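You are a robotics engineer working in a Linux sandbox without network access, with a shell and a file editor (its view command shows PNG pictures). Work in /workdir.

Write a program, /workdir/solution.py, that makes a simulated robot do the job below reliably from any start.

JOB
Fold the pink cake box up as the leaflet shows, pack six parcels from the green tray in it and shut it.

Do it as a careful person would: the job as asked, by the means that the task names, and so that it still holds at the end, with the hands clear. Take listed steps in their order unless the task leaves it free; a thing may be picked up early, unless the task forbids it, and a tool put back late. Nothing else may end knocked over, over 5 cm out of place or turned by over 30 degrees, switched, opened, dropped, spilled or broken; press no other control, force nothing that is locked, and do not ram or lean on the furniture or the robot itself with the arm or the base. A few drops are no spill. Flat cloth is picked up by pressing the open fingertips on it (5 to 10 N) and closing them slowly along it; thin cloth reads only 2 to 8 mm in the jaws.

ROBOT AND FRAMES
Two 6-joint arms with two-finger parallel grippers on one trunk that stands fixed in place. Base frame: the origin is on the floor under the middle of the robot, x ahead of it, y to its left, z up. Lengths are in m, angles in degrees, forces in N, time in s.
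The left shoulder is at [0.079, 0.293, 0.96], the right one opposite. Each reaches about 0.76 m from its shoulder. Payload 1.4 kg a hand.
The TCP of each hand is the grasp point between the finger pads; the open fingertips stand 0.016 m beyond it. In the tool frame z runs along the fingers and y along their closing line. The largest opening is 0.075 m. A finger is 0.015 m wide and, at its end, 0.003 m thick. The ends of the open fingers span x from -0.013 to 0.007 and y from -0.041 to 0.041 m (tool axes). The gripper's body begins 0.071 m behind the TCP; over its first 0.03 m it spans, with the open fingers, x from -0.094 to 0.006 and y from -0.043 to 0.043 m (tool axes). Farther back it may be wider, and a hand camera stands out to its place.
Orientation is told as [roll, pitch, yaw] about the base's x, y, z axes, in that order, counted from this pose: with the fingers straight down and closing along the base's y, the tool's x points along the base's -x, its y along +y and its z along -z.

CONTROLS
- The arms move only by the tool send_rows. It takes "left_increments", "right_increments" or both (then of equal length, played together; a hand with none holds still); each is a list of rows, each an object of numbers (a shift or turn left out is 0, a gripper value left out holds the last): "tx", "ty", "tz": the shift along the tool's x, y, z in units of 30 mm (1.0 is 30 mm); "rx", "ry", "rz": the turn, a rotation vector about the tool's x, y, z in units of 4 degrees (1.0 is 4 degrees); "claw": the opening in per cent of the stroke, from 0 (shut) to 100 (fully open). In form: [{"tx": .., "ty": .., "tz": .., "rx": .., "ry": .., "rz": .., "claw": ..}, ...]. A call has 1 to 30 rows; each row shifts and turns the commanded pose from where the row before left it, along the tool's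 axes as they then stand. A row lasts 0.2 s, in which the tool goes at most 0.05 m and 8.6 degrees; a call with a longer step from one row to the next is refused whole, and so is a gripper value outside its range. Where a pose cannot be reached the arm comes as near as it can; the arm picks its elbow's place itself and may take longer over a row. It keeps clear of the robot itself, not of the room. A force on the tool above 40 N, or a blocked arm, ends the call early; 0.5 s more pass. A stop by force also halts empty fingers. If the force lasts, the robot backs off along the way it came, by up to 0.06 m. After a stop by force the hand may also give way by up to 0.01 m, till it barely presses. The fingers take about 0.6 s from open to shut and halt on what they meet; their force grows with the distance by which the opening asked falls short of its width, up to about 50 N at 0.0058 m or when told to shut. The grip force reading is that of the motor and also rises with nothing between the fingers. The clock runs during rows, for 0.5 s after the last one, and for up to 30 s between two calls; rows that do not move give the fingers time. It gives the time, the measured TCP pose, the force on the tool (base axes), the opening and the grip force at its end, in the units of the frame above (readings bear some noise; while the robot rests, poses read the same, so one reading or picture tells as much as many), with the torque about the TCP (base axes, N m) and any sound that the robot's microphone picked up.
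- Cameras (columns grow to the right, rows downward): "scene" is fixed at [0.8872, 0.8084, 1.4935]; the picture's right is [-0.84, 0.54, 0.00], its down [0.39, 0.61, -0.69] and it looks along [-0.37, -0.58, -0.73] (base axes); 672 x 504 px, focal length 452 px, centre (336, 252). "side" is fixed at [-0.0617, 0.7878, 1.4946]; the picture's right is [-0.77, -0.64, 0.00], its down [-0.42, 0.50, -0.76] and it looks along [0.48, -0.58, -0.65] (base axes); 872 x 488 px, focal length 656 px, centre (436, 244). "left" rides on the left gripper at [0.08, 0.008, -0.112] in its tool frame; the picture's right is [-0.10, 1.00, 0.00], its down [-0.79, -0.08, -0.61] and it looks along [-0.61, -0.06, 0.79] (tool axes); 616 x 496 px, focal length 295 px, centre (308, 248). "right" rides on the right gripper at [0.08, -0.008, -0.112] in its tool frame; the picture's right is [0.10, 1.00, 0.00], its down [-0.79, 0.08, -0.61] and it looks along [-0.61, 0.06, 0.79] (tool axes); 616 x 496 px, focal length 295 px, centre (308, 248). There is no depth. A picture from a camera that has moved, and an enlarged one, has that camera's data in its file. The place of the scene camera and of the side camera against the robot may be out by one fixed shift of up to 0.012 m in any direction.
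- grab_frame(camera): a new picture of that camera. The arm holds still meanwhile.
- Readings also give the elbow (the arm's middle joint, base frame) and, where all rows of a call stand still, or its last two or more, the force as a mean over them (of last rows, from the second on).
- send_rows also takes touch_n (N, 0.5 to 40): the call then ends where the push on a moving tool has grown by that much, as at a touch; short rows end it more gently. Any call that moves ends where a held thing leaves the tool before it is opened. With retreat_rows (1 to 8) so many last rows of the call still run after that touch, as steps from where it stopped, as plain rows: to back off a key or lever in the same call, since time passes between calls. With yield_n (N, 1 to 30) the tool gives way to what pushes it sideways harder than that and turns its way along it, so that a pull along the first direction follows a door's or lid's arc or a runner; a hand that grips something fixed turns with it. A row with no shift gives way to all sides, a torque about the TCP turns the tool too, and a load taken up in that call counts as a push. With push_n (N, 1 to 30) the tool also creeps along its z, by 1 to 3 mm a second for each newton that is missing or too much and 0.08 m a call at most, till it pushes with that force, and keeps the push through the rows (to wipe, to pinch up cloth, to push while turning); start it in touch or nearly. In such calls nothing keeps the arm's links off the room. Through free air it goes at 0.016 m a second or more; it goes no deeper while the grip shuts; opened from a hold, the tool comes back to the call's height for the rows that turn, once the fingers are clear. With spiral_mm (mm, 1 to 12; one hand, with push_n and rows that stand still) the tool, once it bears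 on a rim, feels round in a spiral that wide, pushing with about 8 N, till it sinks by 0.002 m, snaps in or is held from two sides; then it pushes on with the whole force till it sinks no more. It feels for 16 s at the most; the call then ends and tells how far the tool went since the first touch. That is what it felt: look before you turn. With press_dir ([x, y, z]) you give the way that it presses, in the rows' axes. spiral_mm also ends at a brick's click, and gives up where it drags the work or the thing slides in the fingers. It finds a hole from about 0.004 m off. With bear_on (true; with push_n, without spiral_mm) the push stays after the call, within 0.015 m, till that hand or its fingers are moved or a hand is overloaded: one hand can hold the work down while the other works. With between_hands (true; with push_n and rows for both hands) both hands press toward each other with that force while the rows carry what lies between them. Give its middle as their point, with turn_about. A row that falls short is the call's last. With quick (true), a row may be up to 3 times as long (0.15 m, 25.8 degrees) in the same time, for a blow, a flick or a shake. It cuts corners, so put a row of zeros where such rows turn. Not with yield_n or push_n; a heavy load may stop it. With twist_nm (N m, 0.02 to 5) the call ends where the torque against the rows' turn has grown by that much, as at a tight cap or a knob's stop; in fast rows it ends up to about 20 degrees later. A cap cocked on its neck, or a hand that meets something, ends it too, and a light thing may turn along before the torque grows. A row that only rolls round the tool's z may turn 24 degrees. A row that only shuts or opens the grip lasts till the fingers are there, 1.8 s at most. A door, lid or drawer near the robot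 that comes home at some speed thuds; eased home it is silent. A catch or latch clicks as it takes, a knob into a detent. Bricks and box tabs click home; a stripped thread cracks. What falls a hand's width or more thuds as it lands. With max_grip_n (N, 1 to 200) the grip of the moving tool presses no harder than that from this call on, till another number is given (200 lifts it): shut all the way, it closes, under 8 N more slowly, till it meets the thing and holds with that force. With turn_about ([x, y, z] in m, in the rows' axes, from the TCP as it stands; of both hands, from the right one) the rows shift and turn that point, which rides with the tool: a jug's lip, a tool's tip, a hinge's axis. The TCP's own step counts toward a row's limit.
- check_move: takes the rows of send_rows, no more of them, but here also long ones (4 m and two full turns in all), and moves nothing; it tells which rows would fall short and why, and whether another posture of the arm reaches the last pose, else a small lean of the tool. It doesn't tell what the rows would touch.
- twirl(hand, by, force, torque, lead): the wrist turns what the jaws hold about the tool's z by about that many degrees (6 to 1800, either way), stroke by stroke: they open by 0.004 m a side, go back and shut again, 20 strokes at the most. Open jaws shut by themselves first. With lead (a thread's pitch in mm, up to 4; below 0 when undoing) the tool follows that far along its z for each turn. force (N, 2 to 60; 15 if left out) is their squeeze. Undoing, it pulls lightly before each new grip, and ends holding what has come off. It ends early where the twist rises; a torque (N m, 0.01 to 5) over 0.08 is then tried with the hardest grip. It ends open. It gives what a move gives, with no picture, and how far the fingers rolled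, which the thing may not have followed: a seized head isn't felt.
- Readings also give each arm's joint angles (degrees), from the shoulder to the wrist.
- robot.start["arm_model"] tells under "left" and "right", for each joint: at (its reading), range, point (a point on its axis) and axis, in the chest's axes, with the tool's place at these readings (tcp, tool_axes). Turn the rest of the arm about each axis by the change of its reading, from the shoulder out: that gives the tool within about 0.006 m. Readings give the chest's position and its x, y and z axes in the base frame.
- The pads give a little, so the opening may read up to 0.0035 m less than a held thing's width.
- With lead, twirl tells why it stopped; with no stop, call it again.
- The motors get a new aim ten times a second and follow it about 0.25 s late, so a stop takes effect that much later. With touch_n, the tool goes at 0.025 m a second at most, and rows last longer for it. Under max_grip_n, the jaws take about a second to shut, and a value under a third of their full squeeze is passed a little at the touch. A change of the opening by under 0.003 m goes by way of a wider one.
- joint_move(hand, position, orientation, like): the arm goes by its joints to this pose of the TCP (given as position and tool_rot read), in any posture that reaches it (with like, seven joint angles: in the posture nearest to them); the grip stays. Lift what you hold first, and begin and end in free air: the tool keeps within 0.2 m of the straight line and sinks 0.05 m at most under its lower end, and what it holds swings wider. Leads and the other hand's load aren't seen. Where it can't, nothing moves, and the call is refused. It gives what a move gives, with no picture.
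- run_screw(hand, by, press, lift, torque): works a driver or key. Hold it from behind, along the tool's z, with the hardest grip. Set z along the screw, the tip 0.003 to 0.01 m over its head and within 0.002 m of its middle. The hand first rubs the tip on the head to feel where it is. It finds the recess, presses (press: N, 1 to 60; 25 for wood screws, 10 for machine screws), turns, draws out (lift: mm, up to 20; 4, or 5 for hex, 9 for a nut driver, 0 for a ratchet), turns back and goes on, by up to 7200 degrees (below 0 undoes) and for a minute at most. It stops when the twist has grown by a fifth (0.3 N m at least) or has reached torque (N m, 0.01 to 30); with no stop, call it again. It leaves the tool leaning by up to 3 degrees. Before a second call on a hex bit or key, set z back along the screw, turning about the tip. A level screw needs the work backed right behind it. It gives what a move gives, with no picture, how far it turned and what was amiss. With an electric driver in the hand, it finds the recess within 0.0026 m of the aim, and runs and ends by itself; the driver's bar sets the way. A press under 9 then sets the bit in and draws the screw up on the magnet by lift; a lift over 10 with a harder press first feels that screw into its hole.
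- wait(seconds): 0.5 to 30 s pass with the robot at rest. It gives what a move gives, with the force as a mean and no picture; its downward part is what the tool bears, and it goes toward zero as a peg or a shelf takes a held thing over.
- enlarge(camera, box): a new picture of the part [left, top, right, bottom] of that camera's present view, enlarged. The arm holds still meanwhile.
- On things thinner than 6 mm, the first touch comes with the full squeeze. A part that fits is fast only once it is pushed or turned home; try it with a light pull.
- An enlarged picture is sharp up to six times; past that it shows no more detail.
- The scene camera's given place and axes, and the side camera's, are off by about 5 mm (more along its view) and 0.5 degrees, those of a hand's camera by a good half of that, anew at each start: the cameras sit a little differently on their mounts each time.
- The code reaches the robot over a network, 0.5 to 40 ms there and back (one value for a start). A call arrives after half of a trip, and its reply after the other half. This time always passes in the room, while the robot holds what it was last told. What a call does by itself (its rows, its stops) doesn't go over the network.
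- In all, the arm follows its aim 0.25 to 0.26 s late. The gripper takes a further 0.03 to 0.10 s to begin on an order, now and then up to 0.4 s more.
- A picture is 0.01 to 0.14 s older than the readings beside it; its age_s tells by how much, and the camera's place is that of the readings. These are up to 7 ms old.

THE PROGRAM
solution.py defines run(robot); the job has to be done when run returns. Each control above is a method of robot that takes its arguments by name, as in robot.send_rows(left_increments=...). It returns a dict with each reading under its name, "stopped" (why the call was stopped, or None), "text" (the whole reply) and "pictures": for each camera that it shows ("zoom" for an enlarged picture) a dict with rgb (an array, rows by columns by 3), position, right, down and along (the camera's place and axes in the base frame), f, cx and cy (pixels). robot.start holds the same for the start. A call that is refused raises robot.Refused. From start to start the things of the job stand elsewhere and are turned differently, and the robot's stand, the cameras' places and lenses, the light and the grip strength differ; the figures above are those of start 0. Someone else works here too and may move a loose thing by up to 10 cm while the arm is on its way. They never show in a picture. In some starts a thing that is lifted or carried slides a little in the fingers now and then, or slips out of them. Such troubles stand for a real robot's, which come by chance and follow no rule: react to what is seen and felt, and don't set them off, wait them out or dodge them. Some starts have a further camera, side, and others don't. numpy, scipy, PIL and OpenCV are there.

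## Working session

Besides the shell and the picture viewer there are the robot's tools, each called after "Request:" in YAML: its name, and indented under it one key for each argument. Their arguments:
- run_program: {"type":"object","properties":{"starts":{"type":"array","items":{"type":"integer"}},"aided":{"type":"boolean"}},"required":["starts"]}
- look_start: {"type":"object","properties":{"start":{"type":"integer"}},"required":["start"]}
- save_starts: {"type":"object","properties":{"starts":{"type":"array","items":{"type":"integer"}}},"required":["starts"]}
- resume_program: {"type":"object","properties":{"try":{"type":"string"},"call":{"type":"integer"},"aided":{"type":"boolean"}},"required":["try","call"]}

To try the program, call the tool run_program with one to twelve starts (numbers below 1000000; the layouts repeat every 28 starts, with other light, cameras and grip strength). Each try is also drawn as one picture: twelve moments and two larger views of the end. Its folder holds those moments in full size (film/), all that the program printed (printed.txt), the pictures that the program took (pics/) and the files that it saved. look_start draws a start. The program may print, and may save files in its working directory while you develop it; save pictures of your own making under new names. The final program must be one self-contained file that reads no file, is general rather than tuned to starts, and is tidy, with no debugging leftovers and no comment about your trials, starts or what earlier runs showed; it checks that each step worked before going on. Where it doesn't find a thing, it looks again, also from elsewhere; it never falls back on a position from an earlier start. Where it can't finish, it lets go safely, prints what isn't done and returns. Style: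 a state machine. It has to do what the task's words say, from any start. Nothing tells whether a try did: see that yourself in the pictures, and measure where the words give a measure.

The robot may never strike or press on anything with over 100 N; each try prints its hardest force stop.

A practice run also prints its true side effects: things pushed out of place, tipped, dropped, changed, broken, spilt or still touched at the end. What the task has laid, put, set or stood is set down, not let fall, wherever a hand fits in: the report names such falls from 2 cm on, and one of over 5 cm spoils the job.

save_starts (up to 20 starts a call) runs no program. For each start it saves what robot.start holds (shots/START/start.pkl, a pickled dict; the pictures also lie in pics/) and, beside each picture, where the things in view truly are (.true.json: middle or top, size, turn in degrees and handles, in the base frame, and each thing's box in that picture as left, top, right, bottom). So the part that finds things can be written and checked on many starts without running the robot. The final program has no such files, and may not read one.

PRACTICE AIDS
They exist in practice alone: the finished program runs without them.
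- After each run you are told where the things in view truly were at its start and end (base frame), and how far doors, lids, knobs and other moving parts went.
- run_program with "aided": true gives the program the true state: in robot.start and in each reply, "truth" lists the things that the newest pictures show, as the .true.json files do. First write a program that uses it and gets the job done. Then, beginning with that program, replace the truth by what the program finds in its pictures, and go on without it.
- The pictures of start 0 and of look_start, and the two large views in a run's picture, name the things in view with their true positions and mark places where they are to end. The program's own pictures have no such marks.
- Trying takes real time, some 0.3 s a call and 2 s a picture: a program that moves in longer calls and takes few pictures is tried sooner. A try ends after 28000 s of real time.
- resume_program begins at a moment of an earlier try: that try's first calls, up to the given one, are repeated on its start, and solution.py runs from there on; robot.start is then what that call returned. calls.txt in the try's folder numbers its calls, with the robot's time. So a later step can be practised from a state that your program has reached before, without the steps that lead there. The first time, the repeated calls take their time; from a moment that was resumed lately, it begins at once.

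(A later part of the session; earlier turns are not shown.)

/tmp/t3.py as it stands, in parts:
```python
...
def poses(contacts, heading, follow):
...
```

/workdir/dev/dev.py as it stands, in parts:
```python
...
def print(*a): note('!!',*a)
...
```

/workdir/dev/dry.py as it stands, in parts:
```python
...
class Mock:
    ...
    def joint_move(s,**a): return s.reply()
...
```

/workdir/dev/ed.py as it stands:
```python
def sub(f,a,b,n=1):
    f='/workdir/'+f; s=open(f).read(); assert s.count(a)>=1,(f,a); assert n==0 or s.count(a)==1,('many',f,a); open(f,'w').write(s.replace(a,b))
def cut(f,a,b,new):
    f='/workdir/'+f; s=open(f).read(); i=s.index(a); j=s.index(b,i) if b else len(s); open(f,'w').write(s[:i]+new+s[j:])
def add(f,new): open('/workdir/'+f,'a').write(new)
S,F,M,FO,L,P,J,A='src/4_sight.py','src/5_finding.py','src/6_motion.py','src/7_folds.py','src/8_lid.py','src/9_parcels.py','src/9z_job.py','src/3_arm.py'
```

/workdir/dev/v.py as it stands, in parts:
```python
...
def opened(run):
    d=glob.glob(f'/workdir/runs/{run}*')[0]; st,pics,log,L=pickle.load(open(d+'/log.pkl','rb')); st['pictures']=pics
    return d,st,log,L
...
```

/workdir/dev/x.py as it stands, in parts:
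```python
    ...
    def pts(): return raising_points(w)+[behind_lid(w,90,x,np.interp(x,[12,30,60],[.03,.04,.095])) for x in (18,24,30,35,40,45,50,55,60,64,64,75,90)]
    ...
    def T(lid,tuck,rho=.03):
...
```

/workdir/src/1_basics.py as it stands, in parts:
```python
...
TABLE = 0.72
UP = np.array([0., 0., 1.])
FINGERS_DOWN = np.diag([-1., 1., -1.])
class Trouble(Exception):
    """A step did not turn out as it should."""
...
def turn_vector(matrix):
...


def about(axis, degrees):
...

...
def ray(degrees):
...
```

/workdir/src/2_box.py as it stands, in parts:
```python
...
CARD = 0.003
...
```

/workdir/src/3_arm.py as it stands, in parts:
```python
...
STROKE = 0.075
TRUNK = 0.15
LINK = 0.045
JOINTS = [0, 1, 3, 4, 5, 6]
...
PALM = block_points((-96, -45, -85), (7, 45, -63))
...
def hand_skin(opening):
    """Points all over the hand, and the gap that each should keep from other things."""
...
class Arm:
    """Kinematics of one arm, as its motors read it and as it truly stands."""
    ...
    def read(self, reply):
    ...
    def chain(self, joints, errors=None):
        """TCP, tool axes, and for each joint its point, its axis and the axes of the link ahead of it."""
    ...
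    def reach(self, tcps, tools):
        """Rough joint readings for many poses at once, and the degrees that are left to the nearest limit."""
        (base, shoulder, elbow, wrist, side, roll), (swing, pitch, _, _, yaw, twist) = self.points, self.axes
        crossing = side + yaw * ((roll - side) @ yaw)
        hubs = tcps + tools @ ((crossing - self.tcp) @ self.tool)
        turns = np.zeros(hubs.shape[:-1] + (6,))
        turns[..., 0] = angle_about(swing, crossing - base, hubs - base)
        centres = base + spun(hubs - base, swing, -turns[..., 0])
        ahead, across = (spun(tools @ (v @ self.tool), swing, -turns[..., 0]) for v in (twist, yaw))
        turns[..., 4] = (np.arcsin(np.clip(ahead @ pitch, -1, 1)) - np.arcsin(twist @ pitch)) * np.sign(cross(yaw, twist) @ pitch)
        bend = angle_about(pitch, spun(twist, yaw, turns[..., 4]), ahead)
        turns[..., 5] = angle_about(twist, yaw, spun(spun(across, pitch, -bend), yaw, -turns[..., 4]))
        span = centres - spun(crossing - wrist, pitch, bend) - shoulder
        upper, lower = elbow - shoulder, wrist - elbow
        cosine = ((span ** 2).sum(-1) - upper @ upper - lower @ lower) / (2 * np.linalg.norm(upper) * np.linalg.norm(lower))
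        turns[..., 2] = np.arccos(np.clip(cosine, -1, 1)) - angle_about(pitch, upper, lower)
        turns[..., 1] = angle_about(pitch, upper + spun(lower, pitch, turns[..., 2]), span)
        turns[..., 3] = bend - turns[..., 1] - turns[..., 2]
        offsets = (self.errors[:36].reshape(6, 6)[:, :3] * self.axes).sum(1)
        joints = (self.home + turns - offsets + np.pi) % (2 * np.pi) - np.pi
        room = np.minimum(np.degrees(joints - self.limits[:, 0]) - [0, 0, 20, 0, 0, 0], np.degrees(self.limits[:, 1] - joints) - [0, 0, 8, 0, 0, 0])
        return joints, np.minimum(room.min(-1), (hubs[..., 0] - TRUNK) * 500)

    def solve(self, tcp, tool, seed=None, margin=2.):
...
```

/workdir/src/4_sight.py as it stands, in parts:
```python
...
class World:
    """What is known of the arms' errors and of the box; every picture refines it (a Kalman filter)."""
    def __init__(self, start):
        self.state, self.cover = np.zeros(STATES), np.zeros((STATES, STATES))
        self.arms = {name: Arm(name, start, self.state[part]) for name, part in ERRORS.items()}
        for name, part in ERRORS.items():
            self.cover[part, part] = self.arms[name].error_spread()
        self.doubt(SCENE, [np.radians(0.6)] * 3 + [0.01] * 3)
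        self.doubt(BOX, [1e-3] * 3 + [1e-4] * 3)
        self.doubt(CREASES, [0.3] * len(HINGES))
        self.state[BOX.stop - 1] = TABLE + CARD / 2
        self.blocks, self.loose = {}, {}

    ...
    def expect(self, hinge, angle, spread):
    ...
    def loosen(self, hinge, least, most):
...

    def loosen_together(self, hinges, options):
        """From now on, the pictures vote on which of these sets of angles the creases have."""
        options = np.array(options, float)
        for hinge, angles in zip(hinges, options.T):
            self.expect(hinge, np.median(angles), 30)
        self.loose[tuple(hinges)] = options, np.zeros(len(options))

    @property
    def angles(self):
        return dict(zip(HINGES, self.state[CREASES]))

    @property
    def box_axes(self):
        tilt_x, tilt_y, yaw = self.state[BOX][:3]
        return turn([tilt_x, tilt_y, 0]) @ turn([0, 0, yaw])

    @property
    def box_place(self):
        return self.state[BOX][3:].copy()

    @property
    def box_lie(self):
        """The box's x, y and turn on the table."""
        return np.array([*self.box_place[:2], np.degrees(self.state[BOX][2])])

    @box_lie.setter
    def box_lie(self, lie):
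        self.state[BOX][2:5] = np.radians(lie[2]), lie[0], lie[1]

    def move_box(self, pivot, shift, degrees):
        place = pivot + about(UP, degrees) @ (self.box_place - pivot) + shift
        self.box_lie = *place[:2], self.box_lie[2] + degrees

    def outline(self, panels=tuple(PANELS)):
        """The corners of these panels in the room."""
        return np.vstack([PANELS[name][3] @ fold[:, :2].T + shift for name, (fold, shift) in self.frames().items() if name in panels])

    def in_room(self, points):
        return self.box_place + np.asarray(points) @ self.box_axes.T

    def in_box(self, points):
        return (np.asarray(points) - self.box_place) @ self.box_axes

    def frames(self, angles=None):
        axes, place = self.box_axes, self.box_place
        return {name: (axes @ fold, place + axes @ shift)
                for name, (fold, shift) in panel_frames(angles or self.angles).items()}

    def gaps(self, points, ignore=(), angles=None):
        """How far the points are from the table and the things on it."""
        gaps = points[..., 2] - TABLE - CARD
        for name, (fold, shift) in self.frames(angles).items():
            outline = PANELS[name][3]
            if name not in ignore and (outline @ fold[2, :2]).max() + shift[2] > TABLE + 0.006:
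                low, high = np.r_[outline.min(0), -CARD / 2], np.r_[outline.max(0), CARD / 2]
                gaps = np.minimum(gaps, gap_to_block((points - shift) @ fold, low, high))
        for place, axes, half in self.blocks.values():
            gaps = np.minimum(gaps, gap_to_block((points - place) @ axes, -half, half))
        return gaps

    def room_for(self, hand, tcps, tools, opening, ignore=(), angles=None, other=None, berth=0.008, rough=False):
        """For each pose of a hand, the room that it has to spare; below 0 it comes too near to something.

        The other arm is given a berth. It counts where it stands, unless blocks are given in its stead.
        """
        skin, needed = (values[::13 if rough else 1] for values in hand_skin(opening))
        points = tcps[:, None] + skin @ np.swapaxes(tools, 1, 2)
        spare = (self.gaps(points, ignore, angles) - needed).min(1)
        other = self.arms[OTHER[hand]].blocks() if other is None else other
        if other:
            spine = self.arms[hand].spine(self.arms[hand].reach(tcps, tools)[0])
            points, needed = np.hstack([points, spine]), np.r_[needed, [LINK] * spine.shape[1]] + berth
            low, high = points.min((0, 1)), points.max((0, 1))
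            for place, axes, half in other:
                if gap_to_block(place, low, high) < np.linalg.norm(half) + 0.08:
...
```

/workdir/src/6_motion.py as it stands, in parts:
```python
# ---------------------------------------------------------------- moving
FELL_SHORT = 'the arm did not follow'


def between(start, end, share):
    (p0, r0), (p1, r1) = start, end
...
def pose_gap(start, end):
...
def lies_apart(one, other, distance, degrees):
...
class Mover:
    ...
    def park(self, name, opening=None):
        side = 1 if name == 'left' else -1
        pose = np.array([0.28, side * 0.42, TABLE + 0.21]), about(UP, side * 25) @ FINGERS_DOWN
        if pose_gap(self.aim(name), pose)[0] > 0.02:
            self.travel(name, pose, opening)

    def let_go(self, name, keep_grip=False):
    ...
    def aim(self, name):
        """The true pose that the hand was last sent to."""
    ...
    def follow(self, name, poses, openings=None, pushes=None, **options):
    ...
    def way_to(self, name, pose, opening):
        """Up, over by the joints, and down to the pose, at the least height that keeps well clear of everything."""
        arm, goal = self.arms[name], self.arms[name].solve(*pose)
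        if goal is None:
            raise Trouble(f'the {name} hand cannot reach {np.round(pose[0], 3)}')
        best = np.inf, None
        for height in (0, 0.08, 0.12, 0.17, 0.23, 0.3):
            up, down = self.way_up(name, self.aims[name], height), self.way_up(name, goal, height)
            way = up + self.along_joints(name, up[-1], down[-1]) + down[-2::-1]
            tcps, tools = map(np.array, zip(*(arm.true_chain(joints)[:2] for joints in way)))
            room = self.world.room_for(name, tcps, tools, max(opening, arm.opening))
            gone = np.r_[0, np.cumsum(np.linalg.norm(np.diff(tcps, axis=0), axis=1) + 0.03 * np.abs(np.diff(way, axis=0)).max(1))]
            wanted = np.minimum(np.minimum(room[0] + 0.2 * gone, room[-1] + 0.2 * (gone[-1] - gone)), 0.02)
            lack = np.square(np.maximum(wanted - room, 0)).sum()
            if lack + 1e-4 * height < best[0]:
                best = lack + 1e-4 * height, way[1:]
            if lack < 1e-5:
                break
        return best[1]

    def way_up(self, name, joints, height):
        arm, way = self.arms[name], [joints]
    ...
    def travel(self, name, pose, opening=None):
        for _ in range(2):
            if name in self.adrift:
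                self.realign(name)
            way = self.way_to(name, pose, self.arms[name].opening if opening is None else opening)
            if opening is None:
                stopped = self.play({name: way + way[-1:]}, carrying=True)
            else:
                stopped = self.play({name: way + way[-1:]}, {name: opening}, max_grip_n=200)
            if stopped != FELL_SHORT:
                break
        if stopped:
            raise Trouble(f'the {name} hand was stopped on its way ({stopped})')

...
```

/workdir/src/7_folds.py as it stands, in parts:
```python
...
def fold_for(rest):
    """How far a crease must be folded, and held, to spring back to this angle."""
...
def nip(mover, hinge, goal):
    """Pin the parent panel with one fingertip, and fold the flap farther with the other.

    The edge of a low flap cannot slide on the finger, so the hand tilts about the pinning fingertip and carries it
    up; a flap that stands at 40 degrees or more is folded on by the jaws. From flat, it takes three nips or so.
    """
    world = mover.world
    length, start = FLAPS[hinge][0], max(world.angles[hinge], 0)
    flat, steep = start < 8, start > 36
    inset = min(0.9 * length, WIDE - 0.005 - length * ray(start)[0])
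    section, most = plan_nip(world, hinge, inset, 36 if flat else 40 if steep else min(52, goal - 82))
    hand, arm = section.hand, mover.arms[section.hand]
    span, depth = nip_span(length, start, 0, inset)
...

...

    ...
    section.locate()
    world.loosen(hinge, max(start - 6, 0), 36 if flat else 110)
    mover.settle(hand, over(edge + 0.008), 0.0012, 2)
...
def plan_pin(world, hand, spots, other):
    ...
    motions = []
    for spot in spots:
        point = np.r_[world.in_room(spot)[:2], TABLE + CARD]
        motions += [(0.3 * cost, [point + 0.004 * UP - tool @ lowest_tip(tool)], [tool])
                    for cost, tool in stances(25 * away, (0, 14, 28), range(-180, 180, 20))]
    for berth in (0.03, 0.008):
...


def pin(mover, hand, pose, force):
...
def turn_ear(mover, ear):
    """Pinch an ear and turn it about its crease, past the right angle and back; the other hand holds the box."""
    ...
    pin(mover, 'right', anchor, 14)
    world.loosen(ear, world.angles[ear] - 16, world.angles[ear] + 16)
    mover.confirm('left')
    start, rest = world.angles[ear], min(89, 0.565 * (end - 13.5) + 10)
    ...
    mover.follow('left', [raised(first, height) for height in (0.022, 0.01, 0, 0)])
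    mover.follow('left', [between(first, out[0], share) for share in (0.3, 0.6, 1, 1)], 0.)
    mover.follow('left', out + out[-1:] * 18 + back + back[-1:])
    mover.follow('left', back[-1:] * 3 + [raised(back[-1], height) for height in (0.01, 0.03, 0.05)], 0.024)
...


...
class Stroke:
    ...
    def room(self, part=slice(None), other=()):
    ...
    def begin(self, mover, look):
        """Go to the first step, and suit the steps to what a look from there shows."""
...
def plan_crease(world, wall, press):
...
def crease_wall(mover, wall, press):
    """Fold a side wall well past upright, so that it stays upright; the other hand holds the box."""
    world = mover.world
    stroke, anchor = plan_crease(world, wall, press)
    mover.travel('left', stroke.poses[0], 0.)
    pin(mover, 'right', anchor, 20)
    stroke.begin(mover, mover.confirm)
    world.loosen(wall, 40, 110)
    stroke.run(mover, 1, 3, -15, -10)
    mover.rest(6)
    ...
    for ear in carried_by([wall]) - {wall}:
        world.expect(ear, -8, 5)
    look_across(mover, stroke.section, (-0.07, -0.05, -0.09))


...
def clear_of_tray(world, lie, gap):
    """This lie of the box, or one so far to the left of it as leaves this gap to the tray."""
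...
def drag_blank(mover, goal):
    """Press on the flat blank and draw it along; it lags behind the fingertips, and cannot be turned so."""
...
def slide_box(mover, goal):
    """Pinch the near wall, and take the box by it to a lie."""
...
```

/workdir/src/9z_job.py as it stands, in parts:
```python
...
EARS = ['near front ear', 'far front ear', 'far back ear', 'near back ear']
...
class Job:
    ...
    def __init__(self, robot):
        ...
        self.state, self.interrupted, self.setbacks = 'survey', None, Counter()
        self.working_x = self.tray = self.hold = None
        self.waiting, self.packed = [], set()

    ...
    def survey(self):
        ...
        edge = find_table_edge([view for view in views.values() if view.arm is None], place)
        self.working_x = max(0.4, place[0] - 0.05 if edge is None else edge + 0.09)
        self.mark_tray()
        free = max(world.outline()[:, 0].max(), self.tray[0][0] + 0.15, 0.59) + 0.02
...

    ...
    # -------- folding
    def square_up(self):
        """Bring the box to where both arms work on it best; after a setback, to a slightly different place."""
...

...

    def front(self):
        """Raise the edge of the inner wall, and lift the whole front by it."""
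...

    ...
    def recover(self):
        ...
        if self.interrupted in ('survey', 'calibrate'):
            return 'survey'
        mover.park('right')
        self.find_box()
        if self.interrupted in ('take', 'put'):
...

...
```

```bash
cd /workdir && cat > /tmp/q.py <<'E'
__name__='x'
exec(open('/workdir/dev/v.py').read())
import sys
rows=[]
for run in ('071_start7','071_start2','071_start26','071_start24','071_start23','071_start8'):
  d,st,log,L=opened(run); w=World(st)
  for e in log:
    if 'left_position' in e['reply'] and e['call']=='send_rows':
        r=e['reply']
        for h,a in w.arms.items():
            if h+'_increments' not in e['args']: continue
            a.read(r); tcp,tool,pts=a.chain(a.joints)[:3]
            side,roll=pts[4],pts[5]
            sk=tcp+hand_skin(0)[0]@tool.T
            rows.append((min(pts[3:,0].min(),9),run[4:],e['n'],h,np.round(pts[3],3),np.round(pts[4],3),np.round(sk[sk[:,0].argmin()],3),[x[0] for x in e['where']][2:5]))
rows.sort(key=lambda r:r[0])
seen=set()
for r in rows:
    k=(r[1],r[3],tuple(r[-1][-1:]))
    if r[1]=='start7' and r[2] in (401,468,470,472): print('**',*r[1:])
    elif k not in seen and len(seen)<14: seen.add(k); print(*r[1:])
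E
timeout 100 python3 /tmp/q.py
```

```text
start24 223 right [ 0.18 -0.03  0.93] [0.22 0.04 0.91] [ 0.13 -0.01  0.9 ] ['follow', 'pin', 'turn_ear']
start7 222 right [0.2  0.04 0.93] [0.23 0.11 0.9 ] [0.14 0.05 0.9 ] ['follow', 'pin', 'turn_ear']
start7 16 right [0.21 0.18 1.07] [0.22 0.23 1.  ] [0.13 0.19 1.02] ['travel', 'peer', 'calibrate']
start8 190 right [0.21 0.01 0.93] [0.24 0.07 0.89] [0.15 0.02 0.89] ['follow', 'pin', 'turn_ear']
start26 241 right [0.21 0.04 0.94] [0.24 0.11 0.9 ] [0.15 0.08 0.92] ['follow', 'pin', 'turn_ear']
start8 193 right [0.21 0.01 0.93] [0.24 0.07 0.89] [0.15 0.02 0.89] ['let_go', 'recover']
** start7 401 right [ 0.22 -0.09  0.99] [ 0.27 -0.02  0.97] [0.16 0.02 0.85] ['travel', 'begin', 'roll_front']
start7 402 right [ 0.22 -0.09  0.99] [ 0.27 -0.02  0.97] [0.16 0.02 0.85] ['travel', 'begin', 'roll_front']
start8 352 right [0.22 0.04 0.89] [0.26 0.11 0.88] [0.18 0.05 0.84] ['follow', 'run', 'press_rim']
start7 466 right [ 0.22 -0.09  0.99] [ 0.27 -0.03  0.97] [0.16 0.01 0.85] ['line', 'settle', 'begin']
start8 360 right [0.23 0.04 0.92] [0.26 0.12 0.92] [0.18 0.05 0.87] ['follow', 'press_rim', 'latch']
start8 341 right [0.23 0.04 0.93] [0.26 0.12 0.92] [0.18 0.05 0.87] ['line', 'settle', 'begin']
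** start7 472 right [0.23 0.   0.95] [0.27 0.07 0.94] [0.16 0.14 0.85] ['follow', 'run', 'roll_front']
** start7 470 right [ 0.23 -0.    0.96] [0.28 0.07 0.95] [0.16 0.14 0.85] ['follow', 'run', 'roll_front']
** start7 468 right [ 0.23 -0.    0.96] [0.28 0.07 0.95] [0.16 0.14 0.86] ['follow', 'run', 'roll_front']
start7 194 left [0.26 0.15 1.01] [0.28 0.14 0.93] [0.16 0.15 0.84] ['follow', 'turn_ear', 'ears']
start7 193 left [0.26 0.15 1.04] [0.28 0.14 0.97] [0.17 0.15 0.88] ['line', 'settle', 'turn_ear']
start24 183 right [0.25 0.08 1.02] [0.28 0.15 0.97] [0.2  0.12 1.01] ['follow', 'unpin', 'crease_wall']
```

```bash
cd /workdir && cat > /tmp/q.py <<'E'
__name__='x'
exec(open('/workdir/dev/v.py').read())
d,st,log,L=opened('071_start7')
for e in log:
    if e['n'] in (401,468,470,472,475): r=e['reply']; print((r['right_position'],r['right_tool_rot'],r['right_joint angles']),',')
E
timeout 100 python3 /tmp/q.py > /tmp/poses.txt; cat /tmp/poses.txt; cat build.py | head -40; cat src/1_basics.py src/3_arm.py > solution.py; cat >> solution.py <<E

POSES=[$(cat /tmp/poses.txt | sed 's/array//g')]
def run(robot):
    arm=Arm('right',robot.start,np.zeros(48))
    left=Arm('left',robot.start,np.zeros(48))
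    robot.joint_move(hand='left',position=[0.3,0.5,0.98],orientation=[0,0,20])
    def check(p,R):
        p0,r0=arm.reading
        v=np.r_[(p-p0)@r0/0.03,np.degrees(turn_vector(r0.T@R))/4]
        return robot.check_move(right_increments=[dict(zip(('tx','ty','tz','rx','ry','rz'),map(float,v)))])['text']
    for pos,rot,j in POSES[:2]:
        arm.read(robot.joint_move(hand='right',position=[pos[0]+0.06,pos[1],pos[2]+0.06],orientation=list(rot),like=list(j)))
        R=Rotation.from_euler('xyz',rot,degrees=True).as_matrix()@FINGERS_DOWN
        for d in ((0.02,0,0),(0,0,0),(-0.01,0,0),(-0.03,0,0),(0,0.03,0),(0,-0.03,0),(0,0,-0.03),(0,0,0.03)):
            print(d,check(np.array(pos)+d,R)[:330])
E
```

```text
([0.3161, 0.0666, 0.8195], [46.7, -25.1, -25.4], [53.0, 25.0, 0.0, 135.8, -32.0, 97.9, 63.5]) ,
([0.3198, 0.161, 0.8023], [48.9, -24.0, -24.8], [59.8, 39.8, 0.0, 115.6, -27.7, 101.3, 68.0]) ,
([0.3199, 0.1624, 0.7972], [49.2, -24.2, -25.0], [59.9, 40.8, 0.0, 115.5, -28.8, 101.5, 68.0]) ,
([0.3209, 0.1677, 0.7956], [50.7, -24.2, -25.7], [60.2, 42.0, 0.0, 115.1, -30.9, 101.8, 68.3]) ,
([0.3224, 0.1689, 0.798], [51.4, -24.1, -26.2], [60.1, 42.0, 0.0, 115.1, -31.5, 101.8, 68.5]) ,
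#!/usr/bin/env python3
"""build.py            pure source
build.py dev [until=state] [most=n] [from=run:call] [extra=file]"""
import sys,glob,pickle,base64,zlib
s=''.join(open(f).read() for f in sorted(glob.glob('/workdir/src/*.py')))
if len(sys.argv)>1:
    o=dict(a.split('=') for a in sys.argv[2:]); res=''
    if 'from' in o:
        r,n=o['from'].split(':'); d=glob.glob(f'/workdir/runs/{r}*')[0]; print(d)
        res=base64.b64encode(zlib.compress(pickle.load(open(d+'/checks.pkl','rb'))[int(n)])).decode()
    s+=open('/workdir/dev/dev.py').read()+(open(o['extra']).read() if 'extra' in o else '')+f'\nRESUME="{res}"\nUNTIL={o.get("until")!r}\nMOST_SETBACKS={o.get("most",6)}\n'
compile(s,'s','exec'); open('/workdir/solution.py','w').write(s)
```

Request:
run_program:
  starts: [7]

```text
start 7: the program ran to its end; ended at 4 s after 19 calls; force stops 0; side effects: none; picture: runs/072_start7/film.png
truly, at the start (base frame, m): pink cake box middle [0.383, 0.287, 0.721], turned 20.0 degrees; parcel middle [0.362, -0.089, 0.733], turned 84.0 degrees; pink cake box inside top [0.382, 0.288, 0.723], turned 20.0 degrees; parcel middle [0.517, -0.112, 0.733], turned 85.0 degrees; parcel middle [0.453, -0.007, 0.733], turned 87.0 degrees; parcel middle [0.376, 0.004, 0.733], turned 79.0 degrees; parcel middle [0.53, -0.019, 0.733], turned 78.0 degrees; parcel middle [0.439, -0.1, 0.733], turned 80.0 degrees; pink cake box left front ear middle [0.309, 0.14, 0.721], turned to -0.0 degrees (shut 90.0, open 0.0); pink cake box front wall middle [0.421, 0.182, 0.721], turned to -0.0 degrees (shut 90.0, open 0.0); pink cake box wall top middle [0.43, 0.156, 0.721], turned to -0.0 degrees (shut 90.0, open 0.0); pink cake box inner wall middle [0.44, 0.13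, 0.721], turned to -0.0 degrees (shut 90.0, open 0.0); pink cake box left side middle [0.271, 0.246, 0.721], turned to 0.0 degrees (shut 90.0, open 0.0); pink cake box right front ear middle [0.533, 0.221, 0.721], turned to -0.0 degrees (shut 90.0, open 0.0); pink cake box right side middle [0.495, 0.327, 0.721], turned to 0.0 degrees (shut 90.0, open 0.0); pink cake box left back ear middle [0.233, 0.35, 0.721], turned to 0.0 degrees (shut 90.0, open 0.0)
truly, at the end (base frame, m): pink cake box middle [0.383, 0.287, 0.721], turned 20.0 degrees; parcel middle [0.362, -0.089, 0.733], turned 84.0 degrees; pink cake box inside top [0.382, 0.288, 0.723], turned 20.0 degrees; parcel middle [0.517, -0.112, 0.733], turned 85.0 degrees; parcel middle [0.453, -0.007, 0.733], turned 87.0 degrees; parcel middle [0.376, 0.004, 0.733], turned 79.0 degrees; parcel middle [0.53, -0.019, 0.733], turned 78.0 degrees; parcel middle [0.439, -0.1, 0.733], turned 80.0 degrees; pink cake box front wall middle [0.421, 0.182, 0.721], turned to -0.0 degrees (shut 90.0, open 0.0); pink cake box wall top middle [0.43, 0.156, 0.721], turned to -0.0 degrees (shut 90.0, open 0.0); pink cake box inner wall middle [0.44, 0.13, 0.721], turned to -0.0 degrees (shut 90.0, open 0.0); pink cake box left front ear middle [0.309, 0.14, 0.721], turned to -0.0 degrees (shut 90.0, open 0.0); pink cake box left side middle [0.271, 0.246, 0.721], turned to 0.0 degrees (shut 90.0, open 0.0); pink cake box right front ear middle [0.533, 0.221, 0.721], turned to -0.0 degrees (shut 90.0, open 0.0); pink cake box right side middle [0.495, 0.327, 0.721], turned to 0.0 degrees (shut 90.0, open 0.0); pink cake box lid middle [0.309, 0.491, 0.721], turned to 0.0 degrees (shut 90.0, open 0.0)
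truly, parts that move: pink cake box left front ear turns from 90 (shut) to 0 (open) degrees: -0 at the start, -0 to -0 on the way, -0 at the end; pink cake box front wall turns from 90 (shut) to 0 (open) degrees: -0 at the start, -0 to -0 on the way, -0 at the end; pink cake box wall top turns from 90 (shut) to 0 (open) degrees: -0 at the start, -0 to -0 on the way, -0 at the end; pink cake box inner wall turns from 90 (shut) to 0 (open) degrees: -0 at the start, -0 to -0 on the way, -0 at the end; pink cake box left side turns from 90 (shut) to 0 (open) degrees: 0 at the start, 0 to 0 on the way, 0 at the end; pink cake box right front ear turns from 90 (shut) to 0 (open) degrees: -0 at the start, -0 to -0 on the way, -0 at the end; pink cake box right side turns from 90 (shut) to 0 (open) degrees: 0 at the start, 0 to 0 on the way, 0 at the end; pink cake box left back ear turns from 90 (shut) to 0 (open) degrees: 0 at the start, 0 to 0 on the way, 0 at the end
(0.02, 0, 0) every row is in reach
(0, 0, 0) every row is in reach
(-0.01, 0, 0) right hand would fall short: row 1 (row 1: the arm would meet the robot's body; short by 0.008 m and 0.0 degrees; no clear posture reaches the last pose from here; it does with the tool turned by [-12.0, 6.0, -6.0] degrees about the base axes)
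(-0.03, 0, 0) right hand would fall short: row 1 (row 1: the arm would meet the robot's body; short by 0.028 m and 1.0 degrees; no clear posture reaches the last pose from here; it does with the tool turned by [-12.0, 6.0, -6.0] degrees about the base axes)
(0, 0.03, 0) every row is in reach
(0, -0.03, 0) every row is in reach
(0, 0, -0.03) every row is in reach
(0, 0, 0.03) every row is in reach
(0.02, 0, 0) every row is in reach
(0, 0, 0) every row is in reach
(-0.01, 0, 0) right hand would fall short: row 1 (row 1: the arm would meet the robot's body; short by 0.012 m and 0.0 degrees; no clear posture reaches the last pose from here; it does with the tool turned by [-9.0, 12.0, 3.0] degrees about the base axes)
(-0.03, 0, 0) right hand would fall short: row 1 (row 1: the arm would meet the robot's body; short by 0.035 m and 0.0 degrees; no clear posture reaches the last pose from here; it does with the tool turned by [-17.0, 24.0, 6.0] degrees about the base axes)
(0, 0.03, 0) every row is in reach
(0, -0.03, 0) every row is in reach
(0, 0, -0.03) every row is in reach
(0, 0, 0.03) every row is in reach
```

```bash
cd /workdir && cat > /tmp/q.py <<'E'
__name__='x'
exec(open('/workdir/dev/v.py').read())
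rows=[]
for run in ('071_start7','071_start2','071_start26','071_start24','071_start23','071_start8','071_start1','071_start3','071_start6','071_start9'):
  d,st,log,L=opened(run); w=World(st)
  for e in log:
    if 'left_position' in e['reply'] and e['call']=='send_rows':
        r=e['reply']; w.state[:]=e['state']
        for h,a in w.arms.items():
            if h+'_increments' not in e['args']: continue
            a.read(r); tcp,tool=a.reading; t2,r2=a.pose
            sk=tcp+PALM@tool.T
            rows.append((sk[:,0].min(),run[4:],e['n'],h,np.round(sk[sk[:,0].argmin()],3)*1000,'true %.3f'%(t2+PALM@r2.T)[:,0].min(),[x[0] for x in e['where']][2:5]))
rows.sort(key=lambda r:r[0])
seen=set()
for r in rows:
    k=(r[1],r[3],tuple(r[-1][-1:]))
    if r[1]=='start7' and r[2] in (401,468): print('**',*r[1:])
    elif k not in seen and len(seen)<12: seen.add(k); print(*r[1:])
E
timeout 200 python3 /tmp/q.py
```

```text
start7 194 left [172. 142. 842.] true 0.171 ['follow', 'turn_ear', 'ears']
start24 223 right [172.  66. 791.] true 0.175 ['follow', 'pin', 'turn_ear']
start7 222 right [173. 127. 786.] true 0.176 ['follow', 'pin', 'turn_ear']
start7 193 left [174. 141. 876.] true 0.173 ['line', 'settle', 'turn_ear']
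start7 25 right [182. 215. 837.] true 0.182 ['travel', 'peer', 'calibrate']
start6 234 right [183.  83. 801.] true 0.186 ['follow', 'pin', 'turn_ear']
start9 178 left [189.  31. 839.] true 0.189 ['follow', 'turn_ear', 'ears']
start3 15 right [190.  94. 887.] true 0.189 ['travel', 'peer', 'calibrate']
start9 192 right [190.  80. 802.] true 0.183 ['follow', 'pin', 'turn_ear']
start1 230 right [191.  89. 805.] true 0.183 ['follow', 'pin', 'turn_ear']
start9 176 left [191.  32. 877.] true 0.191 ['line', 'settle', 'turn_ear']
start3 347 right [191.  90. 809.] true 0.188 ['follow', 'pin', 'turn_ear']
** start7 401 right [261. -10. 840.] true 0.261 ['travel', 'begin', 'roll_front']
** start7 468 right [266. 148. 881.] true 0.267 ['follow', 'run', 'roll_front']
```

```bash
cd /workdir && sed -i 's/sk=tcp+PALM@tool.T/sk=tcp+a.camera[0][None]@tool.T/; s/(t2+PALM@r2.T)/(t2+a.camera[0][None]@r2.T)/; s/len(seen)<12/len(seen)<8/' /tmp/q.py && timeout 200 python3 /tmp/q.py
```

```text
start7 306 right [187.  91. 857.] true 0.189 ['travel', 'begin', 'roll_front']
** start7 401 right [188.  33. 848.] true 0.190 ['travel', 'begin', 'roll_front']
start7 465 right [190.  25. 848.] true 0.192 ['line', 'settle', 'begin']
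** start7 468 right [193. 123. 830.] true 0.195 ['follow', 'run', 'roll_front']
start7 310 right [ 196. -400. 1034.] true 0.198 ['travel', 'park', 'recover']
start8 197 right [ 199. -396. 1050.] true 0.200 ['travel', 'park', 'recover']
start8 76 right [ 200. -396. 1045.] true 0.202 ['follow', 'follow', 'nip']
start8 30 right [ 200. -397. 1045.] true 0.203 ['travel', 'park', 'calibrate']
start8 244 right [ 202. -395. 1044.] true 0.204 ['travel', 'park', 'turn_ear']
start8 161 right [ 202. -396. 1045.] true 0.204 ['travel', 'park', 'crease_wall']
```

```bash
cd /workdir && for s in 2 3 26; do n=$(grep -m1 "STATE shut" runs/071_start$s/log.txt | cut -d' ' -f1); echo "== $s $n"; timeout 100 python3 dev/v.py 071_start$s $n $((n+32)) bac,lid,tuc | grep -v "travel\|settle" | cut -c1-190; done
```

```text
== 2 915
== 3 846
851 shut_lid r6 [-1 -92 31] F[-3 -3 2] w0.0/29 box[15 0 -1 -0] tuc=60 
852 shut_lid l14 [-3 59 182] F[0 1 2] w0.0/41 box[21 0 -0 -3] lid=22 tuc=60 
853 shut_lid l4 [-3 25 150] F[0 1 2] w0.0/40 box[21 0 -0 -3] lid=32 tuc=60 
854 shut_lid l4 [-1 25 102] F[-1 1 3] w0.0/41 box[21 1 -0 -3] lid=51 tuc=60 
855 shut_lid r4 [5 -118 100] F[-0 1 -2] w0.0/28 box[21 1 -0 -3] bac=90 lid=52 tuc=60 
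856 shut_lid l3 [-2 26 85] F[-1 0 4] w0.0/41 box[21 1 -0 -3] bac=90 lid=61 tuc=59 
857 shut_lid r4 [-2 -83 108] F[-0 -1 3] w0.0/28 box[21 1 -0 -3] bac=90 lid=63 tuc=66 
858 shut_lid r2 [-2 -78 100] F[-1 -3 3] w0.0/28 box[21 1 -0 -3] bac=90 lid=64 tuc=76 
859 shut_lid r2 [-2 -73 95] F[-3 -3 2] w0.0/28 box[21 2 -0 -3] bac=85 lid=71 tuc=81 
860 shut_lid r2 [-1 -70 96] F[-3 -4 2] w0.0/28 box[22 5 -0 -3] bac=85 lid=71 tuc=82 
861 shut_lid l3 [-4 26 78] F[1 0 2] w0.0/41 r3 [-1 -71 80] F[-0 -1 3] w0.0/28 box[22 8 -0 -3] bac=85 lid=75 tuc=82 
862 shut_lid l3 [-4 24 72] F[-1 2 5] w0.0/41 r3 [-1 -74 66] F[-1 -2 3] w0.0/28 box[22 9 -0 -3] lid=79 tuc=83 
863 shut_lid l3 [-5 23 70] F[-3 6 18] w0.0/41 r3 [-2 -72 64] F[-1 -11 14] w0.0/29 box[22 9 -0 -3] lid=80 tuc=85 
864 shut_lid r4 [6 -142 90] F[3 1 -1] w0.0/28 box[22 9 -0 -3] bac=88 lid=82 tuc=60 
865 shut_lid l6 [-5 19 56] F[-4 3 15] w0.0/41 box[22 9 -0 -3] bac=90 lid=87 tuc=27 
866 shut_lid l3 [-5 19 55] F[-4 3 19] w0.0/41 box[22 9 -0 -3] bac=90 lid=88 tuc=19 
867 shut_lid l [-5 18 55] F[-4 3 15] w0.0/41 box[22 8 -0 -3] bac=90 lid=88 tuc=12 
868 shut_lid l8 [5 17 184] F[0 -0 -1] w0.0/41 box[22 8 -0 -3] lid=58 tuc=30 
== 26 836
841 shut_lid r6 [-1 -92 31] F[-2 -1 2] w0.0/44 box[9 -6 -0 -0] tuc=60 
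842 shut_lid l17 [-3 60 177] F[2 2 -1] w0.0/44 box[8 -3 -0 -0] lid=14 tuc=60 
843 shut_lid l4 [-3 23 147] F[-1 1 2] w0.0/44 box[8 -3 -0 -0] lid=34 tuc=60 
844 shut_lid l4 [-2 24 101] F[-1 -0 4] w0.0/44 box[8 -3 -0 -0] lid=52 tuc=60 
845 shut_lid r4 [7 -119 96] F[1 1 -1] w0.0/44 box[8 -3 -0 -0] bac=90 lid=52 tuc=60 
846 shut_lid l3 [-2 27 85] F[2 -0 4] w0.0/45 box[8 -3 -0 -0] bac=90 lid=61 tuc=60 
847 shut_lid r4 [-2 -84 106] F[-1 -2 2] w0.0/43 box[8 -3 -0 -0] bac=90 lid=62 tuc=65 
848 shut_lid r2 [-3 -79 100] F[-3 -2 3] w0.0/44 box[8 -3 -0 -0] bac=90 lid=64 tuc=76 
849 shut_lid r2 [-3 -74 94] F[-3 -3 2] w0.0/44 box[9 -3 -0 -0] bac=89 lid=66 tuc=87 
850 shut_lid r2 [-3 -71 93] F[-4 -4 2] w0.0/44 box[9 -3 -0 -0] bac=88 lid=66 tuc=92 
851 shut_lid l3 [-1 26 76] F[-0 3 4] w0.0/44 r3 [-2 -75 78] F[-1 -2 2] w0.0/44 box[9 -3 -0 -0] bac=88 lid=72 tuc=92 
852 shut_lid l3 [-1 24 70] F[-1 5 7] w0.0/44 r3 [-2 -76 64] F[-0 -4 4] w0.0/44 box[9 -3 -0 -0] bac=90 lid=76 tuc=93 
853 shut_lid l3 [-1 22 69] F[-1 16 18] w0.0/44 r3 [-2 -76 58] F[-4 -8 8] w0.0/44 box[9 -3 -0 -0] bac=91 lid=75 tuc=96 
854 shut_lid r4 [7 -145 87] F[4 0 -1] w0.0/43 box[10 -6 -0 -0] bac=90 lid=77 tuc=96 
855 shut_lid l6 [-0 20 52] F[-1 0 5] w0.0/44 box[10 -6 -0 -0] bac=88 lid=95 
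856 shut_lid l3 [-0 21 51] F[-2 1 9] w0.0/44 box[10 -6 -0 -0] bac=88 lid=94 
857 shut_lid l [0 21 51] F[-2 1 9] w0.0/44 box[10 -6 -0 -0] bac=88 lid=94 
858 shut_lid l8 [6 18 183] F[1 -1 -2] w0.0/44 box[10 -6 -0 -0] lid=95 tuc=85 
```

```bash
cd /workdir && cat > /tmp/e.py <<'E'
exec(open('/workdir/dev/ed.py').read())
# trunk: the camera
sub(A,"TRUNK = 0.15\n","# How far ahead the wrist and the hand's camera must stay of the trunk.\nTRUNK_TO_WRIST, TRUNK_TO_CAMERA = 0.15, 0.195\n")
sub(A,"""        return joints, np.minimum(room.min(-1), (hubs[..., 0] - TRUNK) * 500)
""","""        eyes = tcps + tools @ self.camera[0]
        spare = np.minimum(hubs[..., 0] - TRUNK_TO_WRIST, eyes[..., 0] - TRUNK_TO_CAMERA + np.maximum(np.abs(eyes[..., 1]) - 0.2, 0))
        return joints, np.minimum(room.min(-1), 500 * spare)
""")
# withdraw
sub(M,"""        side = 1 if name == 'left' else -1
        pose = np.array([0.28, side * 0.42, TABLE + 0.21]), about(UP, side * 25) @ FINGERS_DOWN
        if pose_gap(self.aim(name), pose)[0] > 0.02:
            self.travel(name, pose, opening)
""","""        if pose_gap(self.aim(name), PARKED[name])[0] > 0.02:
            self.travel(name, PARKED[name], opening)

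    def withdraw(self):
        \"\"\"Park the right hand, and the left one first if that may be in its way.\"\"\"
        if self.way_to('right', PARKED['right'], 0)[0] > 1e-4:
            self.park('left')
        self.park('right')
""")
sub(M,"FELL_SHORT = 'the arm did not follow'\n","""FELL_SHORT = 'the arm did not follow'
PARKED = {name: (np.array([0.28, side * 0.42, TABLE + 0.21]), about(UP, side * 25) @ FINGERS_DOWN)
          for name, side in (('left', 1), ('right', -1))}
""")
sub(M,'''"""Up, over by the joints, and down to the pose, at the least height that keeps well clear of everything."""''',
 '''"""The cost and the rows of a way up, over by the joints and down, at the least height that keeps well clear of everything."""''')
sub(M,"        return best[1]\n\n    def way_up","        return best\n\n    def way_up")
sub(M,"            way = self.way_to(name, pose, self.arms[name].opening if opening is None else opening)","            _, way = self.way_to(name, pose, self.arms[name].opening if opening is None else opening)")
sub(J,"""            return 'survey'
        mover.park('right')
""","""            return 'survey'
        mover.withdraw()
""")
# table edge
sub(S,"self.blocks, self.loose = {}, {}","self.blocks, self.loose, self.table_edge = {}, {}, 0.")
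sub(J,"""        self.working_x = max(0.4, place[0] - 0.05 if edge is None else edge + 0.09)
""","""        world.table_edge = place[0] - 0.14 if edge is None else edge
""")
sub(J,"self.working_x = self.tray = self.hold = None","self.tray = self.hold = None")
sub(J,"self.waiting, self.packed = [], set()","self.turned_ears, self.waiting, self.packed = set(), [], set()")
cut(J,"    def square_up(self):","    def front(self):",'''    @property
    def working_x(self):
        return max(0.4, self.world.table_edge + 0.093)

    def misplaced(self, goal, distance, degrees):
        return lies_apart(self.world.box_lie, goal, distance, degrees) or self.world.box_lie[0] < self.world.table_edge + 0.078

    def square_up(self):
        """Bring the box to where both arms work on it best; after a setback, to a slightly different place."""
        world, setbacks = self.world, self.setbacks[self.state]
        goal = np.array([0.4, 0.22, -8]) + (self.working_x - 0.4) * np.array([1, 0.4, -120])
        goal = clear_of_tray(world, goal + (setbacks > 1) * np.array([0, 0.015, 6 * (-1) ** setbacks]), 0.04)
        if self.misplaced(goal, *((0.012, 4) if setbacks > 1 else (0.02, 6))):
            self.mover.park('right')
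            slide_box(self.mover, goal)

    def draw_near(self):
        """The same for a blank that has no wall yet to be taken by."""
        for _ in range(4):
            _, y, yaw = self.world.box_lie
            goal = clear_of_tray(self.world, np.array([self.working_x, np.clip(y, 0.2, 0.3), yaw]), 0.02)
            if self.misplaced(goal, 0.025, 5):
                drag_blank(self.mover, goal)

    def near_side(self):
        self.raise_side('near', self.draw_near)
        return 'far_side'

    def far_side(self):
        self.raise_side('far', self.square_up)
        return 'ears'

    def raise_side(self, wall, place_box):
        """A side wall that leans outward would hold its ears too high for the front wall to close over them."""
        world = self.world
        for _ in range(8):
            if world.angles[wall] >= 84:
                return world.expect(wall, world.angles[wall], 2)
            if wall == 'far' or world.angles[wall] < 8:
                place_box()
            if world.angles[wall] < 36:
                nip(self.mover, wall, fold_for(81))
            else:
                crease_wall(self.mover, wall, 21 if world.angles[wall] < 72 else 24)
        raise Trouble(f'the {wall} wall does not stay upright')

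    def ears(self):
        for ear in EARS * 3:
            if ear not in self.turned_ears:
                self.square_up()
                turn_ear(self.mover, ear)
                if self.world.angles[ear] > 72:
                    self.turned_ears.add(ear)
        if len(self.turned_ears) < len(EARS):
            raise Trouble('an ear does not stay in')
        for ear in EARS:
            self.world.expect(ear, self.world.angles[ear], 2)
        return 'front'

''')
sub(FO,"""    for spot in spots:
        point = np.r_[world.in_room(spot)[:2], TABLE + CARD]
""","""    for spot in spots:
        point = np.r_[world.in_room(spot)[:2], TABLE + CARD]
        point[0] = max(point[0], world.table_edge + 0.025)
""")
sub(FO,"WIDE - 0.005 - length * ray(start)[0])","WIDE - (0.008 if steep else 0.005) - length * ray(start)[0])")
sub(FO,"world.loosen(hinge, max(start - 6, 0), 36 if flat else 110)","world.loosen(hinge, 0, 36 if flat else 110)")
sub(FO,"""    stroke, anchor = plan_crease(world, wall, press)
    mover.travel('left', stroke.poses[0], 0.)
    pin(mover, 'right', anchor, 20)
    stroke.begin(mover, mover.confirm)
    world.loosen(wall, 40, 110)
""","""    start, (stroke, anchor) = world.angles[wall], plan_crease(world, wall, press)
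    mover.travel('left', stroke.poses[0], 0.)
    pin(mover, 'right', anchor, 20)
    stroke.begin(mover, mover.confirm)
    if world.angles[wall] < start - 8:
        raise Trouble(f'the {wall} wall is lower than it seemed')
    world.loosen(wall, 20, 110)
""")
sub(FO,"world.expect(ear, -8, 5)","world.expect(ear, -14, 6)")
sub(FO,"    world.loosen(ear, world.angles[ear] - 16, world.angles[ear] + 16)\n","    world.loosen(ear, *((-32, 20) if world.angles[ear] < 10 else world.angles[ear] + np.array([-16, 16])))\n")
sub(FO,"""    mover.follow('left', [between(first, out[0], share) for share in (0.3, 0.6, 1, 1)], 0.)
""","""    mover.follow('left', [between(first, out[0], share) for share in (0.3, 0.6, 1, 1, 1, 1)], 0.)
    if not 0.0008 < mover.arms['left'].opening < 0.008:
        raise Trouble(f'the jaws have missed the {ear}')
""")
E
python3 /tmp/e.py; cat > /tmp/q.py <<'E'
__name__='x'
exec(open('/workdir/dev/v.py').read())
for s in (1,2,3,6,7,8,9,12,13,24,26):
  d,st,log,L=opened('071_start%d/'%s); o={}
  for e in log:
    if e['call']=='send_rows' and 'left_increments' in e['args']:
        f=[x[0] for x in e['where']]
        for k in('turn_ear','slide_box','lift_lid'):
            if k in f and 'travel' not in f and e['reply']['left_grip_width']<.012: o.setdefault(k,[]).append('%.1f'%(e['reply']['left_grip_width']*1e3))
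  print(s,*[k+': '+' '.join(v[:10]) for k,v in o.items()])
E
timeout 100 python3 /tmp/q.py
```

```text
Traceback (most recent call last):
  File "/tmp/q.py", line 4, in <module>
    d,st,log,L=opened('071_start%d/'%s); o={}
               ~~~~~~^^^^^^^^^^^^^^^^^^
  File "<string>", line 6, in opened
NotADirectoryError: [Errno 20] Not a directory: '/workdir/runs/071_start1/log.txt/log.pkl'
```

```bash
cd /workdir && sed -i "s#d=glob.glob(f'/workdir/runs/{run}\*')\[0\]#d=sorted(glob.glob(f'/workdir/runs/{run}*'))[0]#" dev/v.py && sed -i "s#071_start%d/#071_start%d#" /tmp/q.py && timeout 100 python3 /tmp/q.py
```

```text
1 slide_box: 2.0 2.0 turn_ear: 2.0 2.0 2.0 0.0 0.0 0.0 0.0 0.0 0.0 2.0
2 slide_box: 2.0 2.0 2.0 2.0 turn_ear: 2.0 2.0 2.0 2.0 2.0 2.0 2.0 2.0 2.0 1.9 lift_lid: 2.0 2.0 2.0 2.0
3 slide_box: 2.2 2.2 2.2 2.2 2.2 2.2 turn_ear: 1.9 1.9 1.9 1.9 1.9 1.9 1.9 1.9 1.9 1.9 lift_lid: 2.2 2.2 2.2 2.2
6 slide_box: 2.3 2.3 2.3 2.3 2.3 2.3 2.3 2.3 turn_ear: 1.9 1.9 1.9 1.9 1.9 1.9 1.9 1.9 1.9 1.9 lift_lid: 2.3 2.3 1.9 1.9
7 slide_box: 2.0 2.0 2.0 2.0 2.0 2.0 2.3 2.3 2.0 2.0 turn_ear: 2.0 2.0 5.6 2.3 2.3 2.3 2.0 2.0 2.0 1.7
8 slide_box: 2.1 2.1 2.1 2.1 2.1 2.1 turn_ear: 2.0 2.0 2.0 2.1 2.2 2.1 2.0 2.0 2.0 1.8 lift_lid: 2.1 2.2 2.1 2.1
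9 slide_box: 2.1 2.1 2.1 2.1 turn_ear: 2.1 2.1 2.1 2.1 2.1 2.1 2.1 2.1 2.1 2.1 lift_lid: 2.1 2.1 2.1 2.1
12 slide_box: 2.2 2.2 2.0 2.0 2.0 2.0 2.2 2.2 2.2 2.0 turn_ear: 2.0 2.0 2.0 0.0 0.0 0.0 0.0 0.0 0.0 2.0 lift_lid: 2.0 2.2 2.0 2.2
13 slide_box: 2.2 2.2 turn_ear: 1.9 1.9 1.9 1.9 1.9 1.9 1.9 1.9 1.9 1.9 lift_lid: 1.9 2.2 1.9 2.2
24 slide_box: 2.1 2.1 2.1 2.1 2.1 2.1 2.1 2.1 2.1 2.1 turn_ear: 2.0 2.0 2.0 2.1 2.1 2.1 2.0 2.0 2.0 1.8
26 slide_box: 2.1 2.1 2.1 2.1 2.1 2.1 turn_ear: 1.9 1.9 1.9 1.9 1.9 1.9 1.9 2.1 1.9 1.7 lift_lid: 2.1 2.1 2.1 2.1
```

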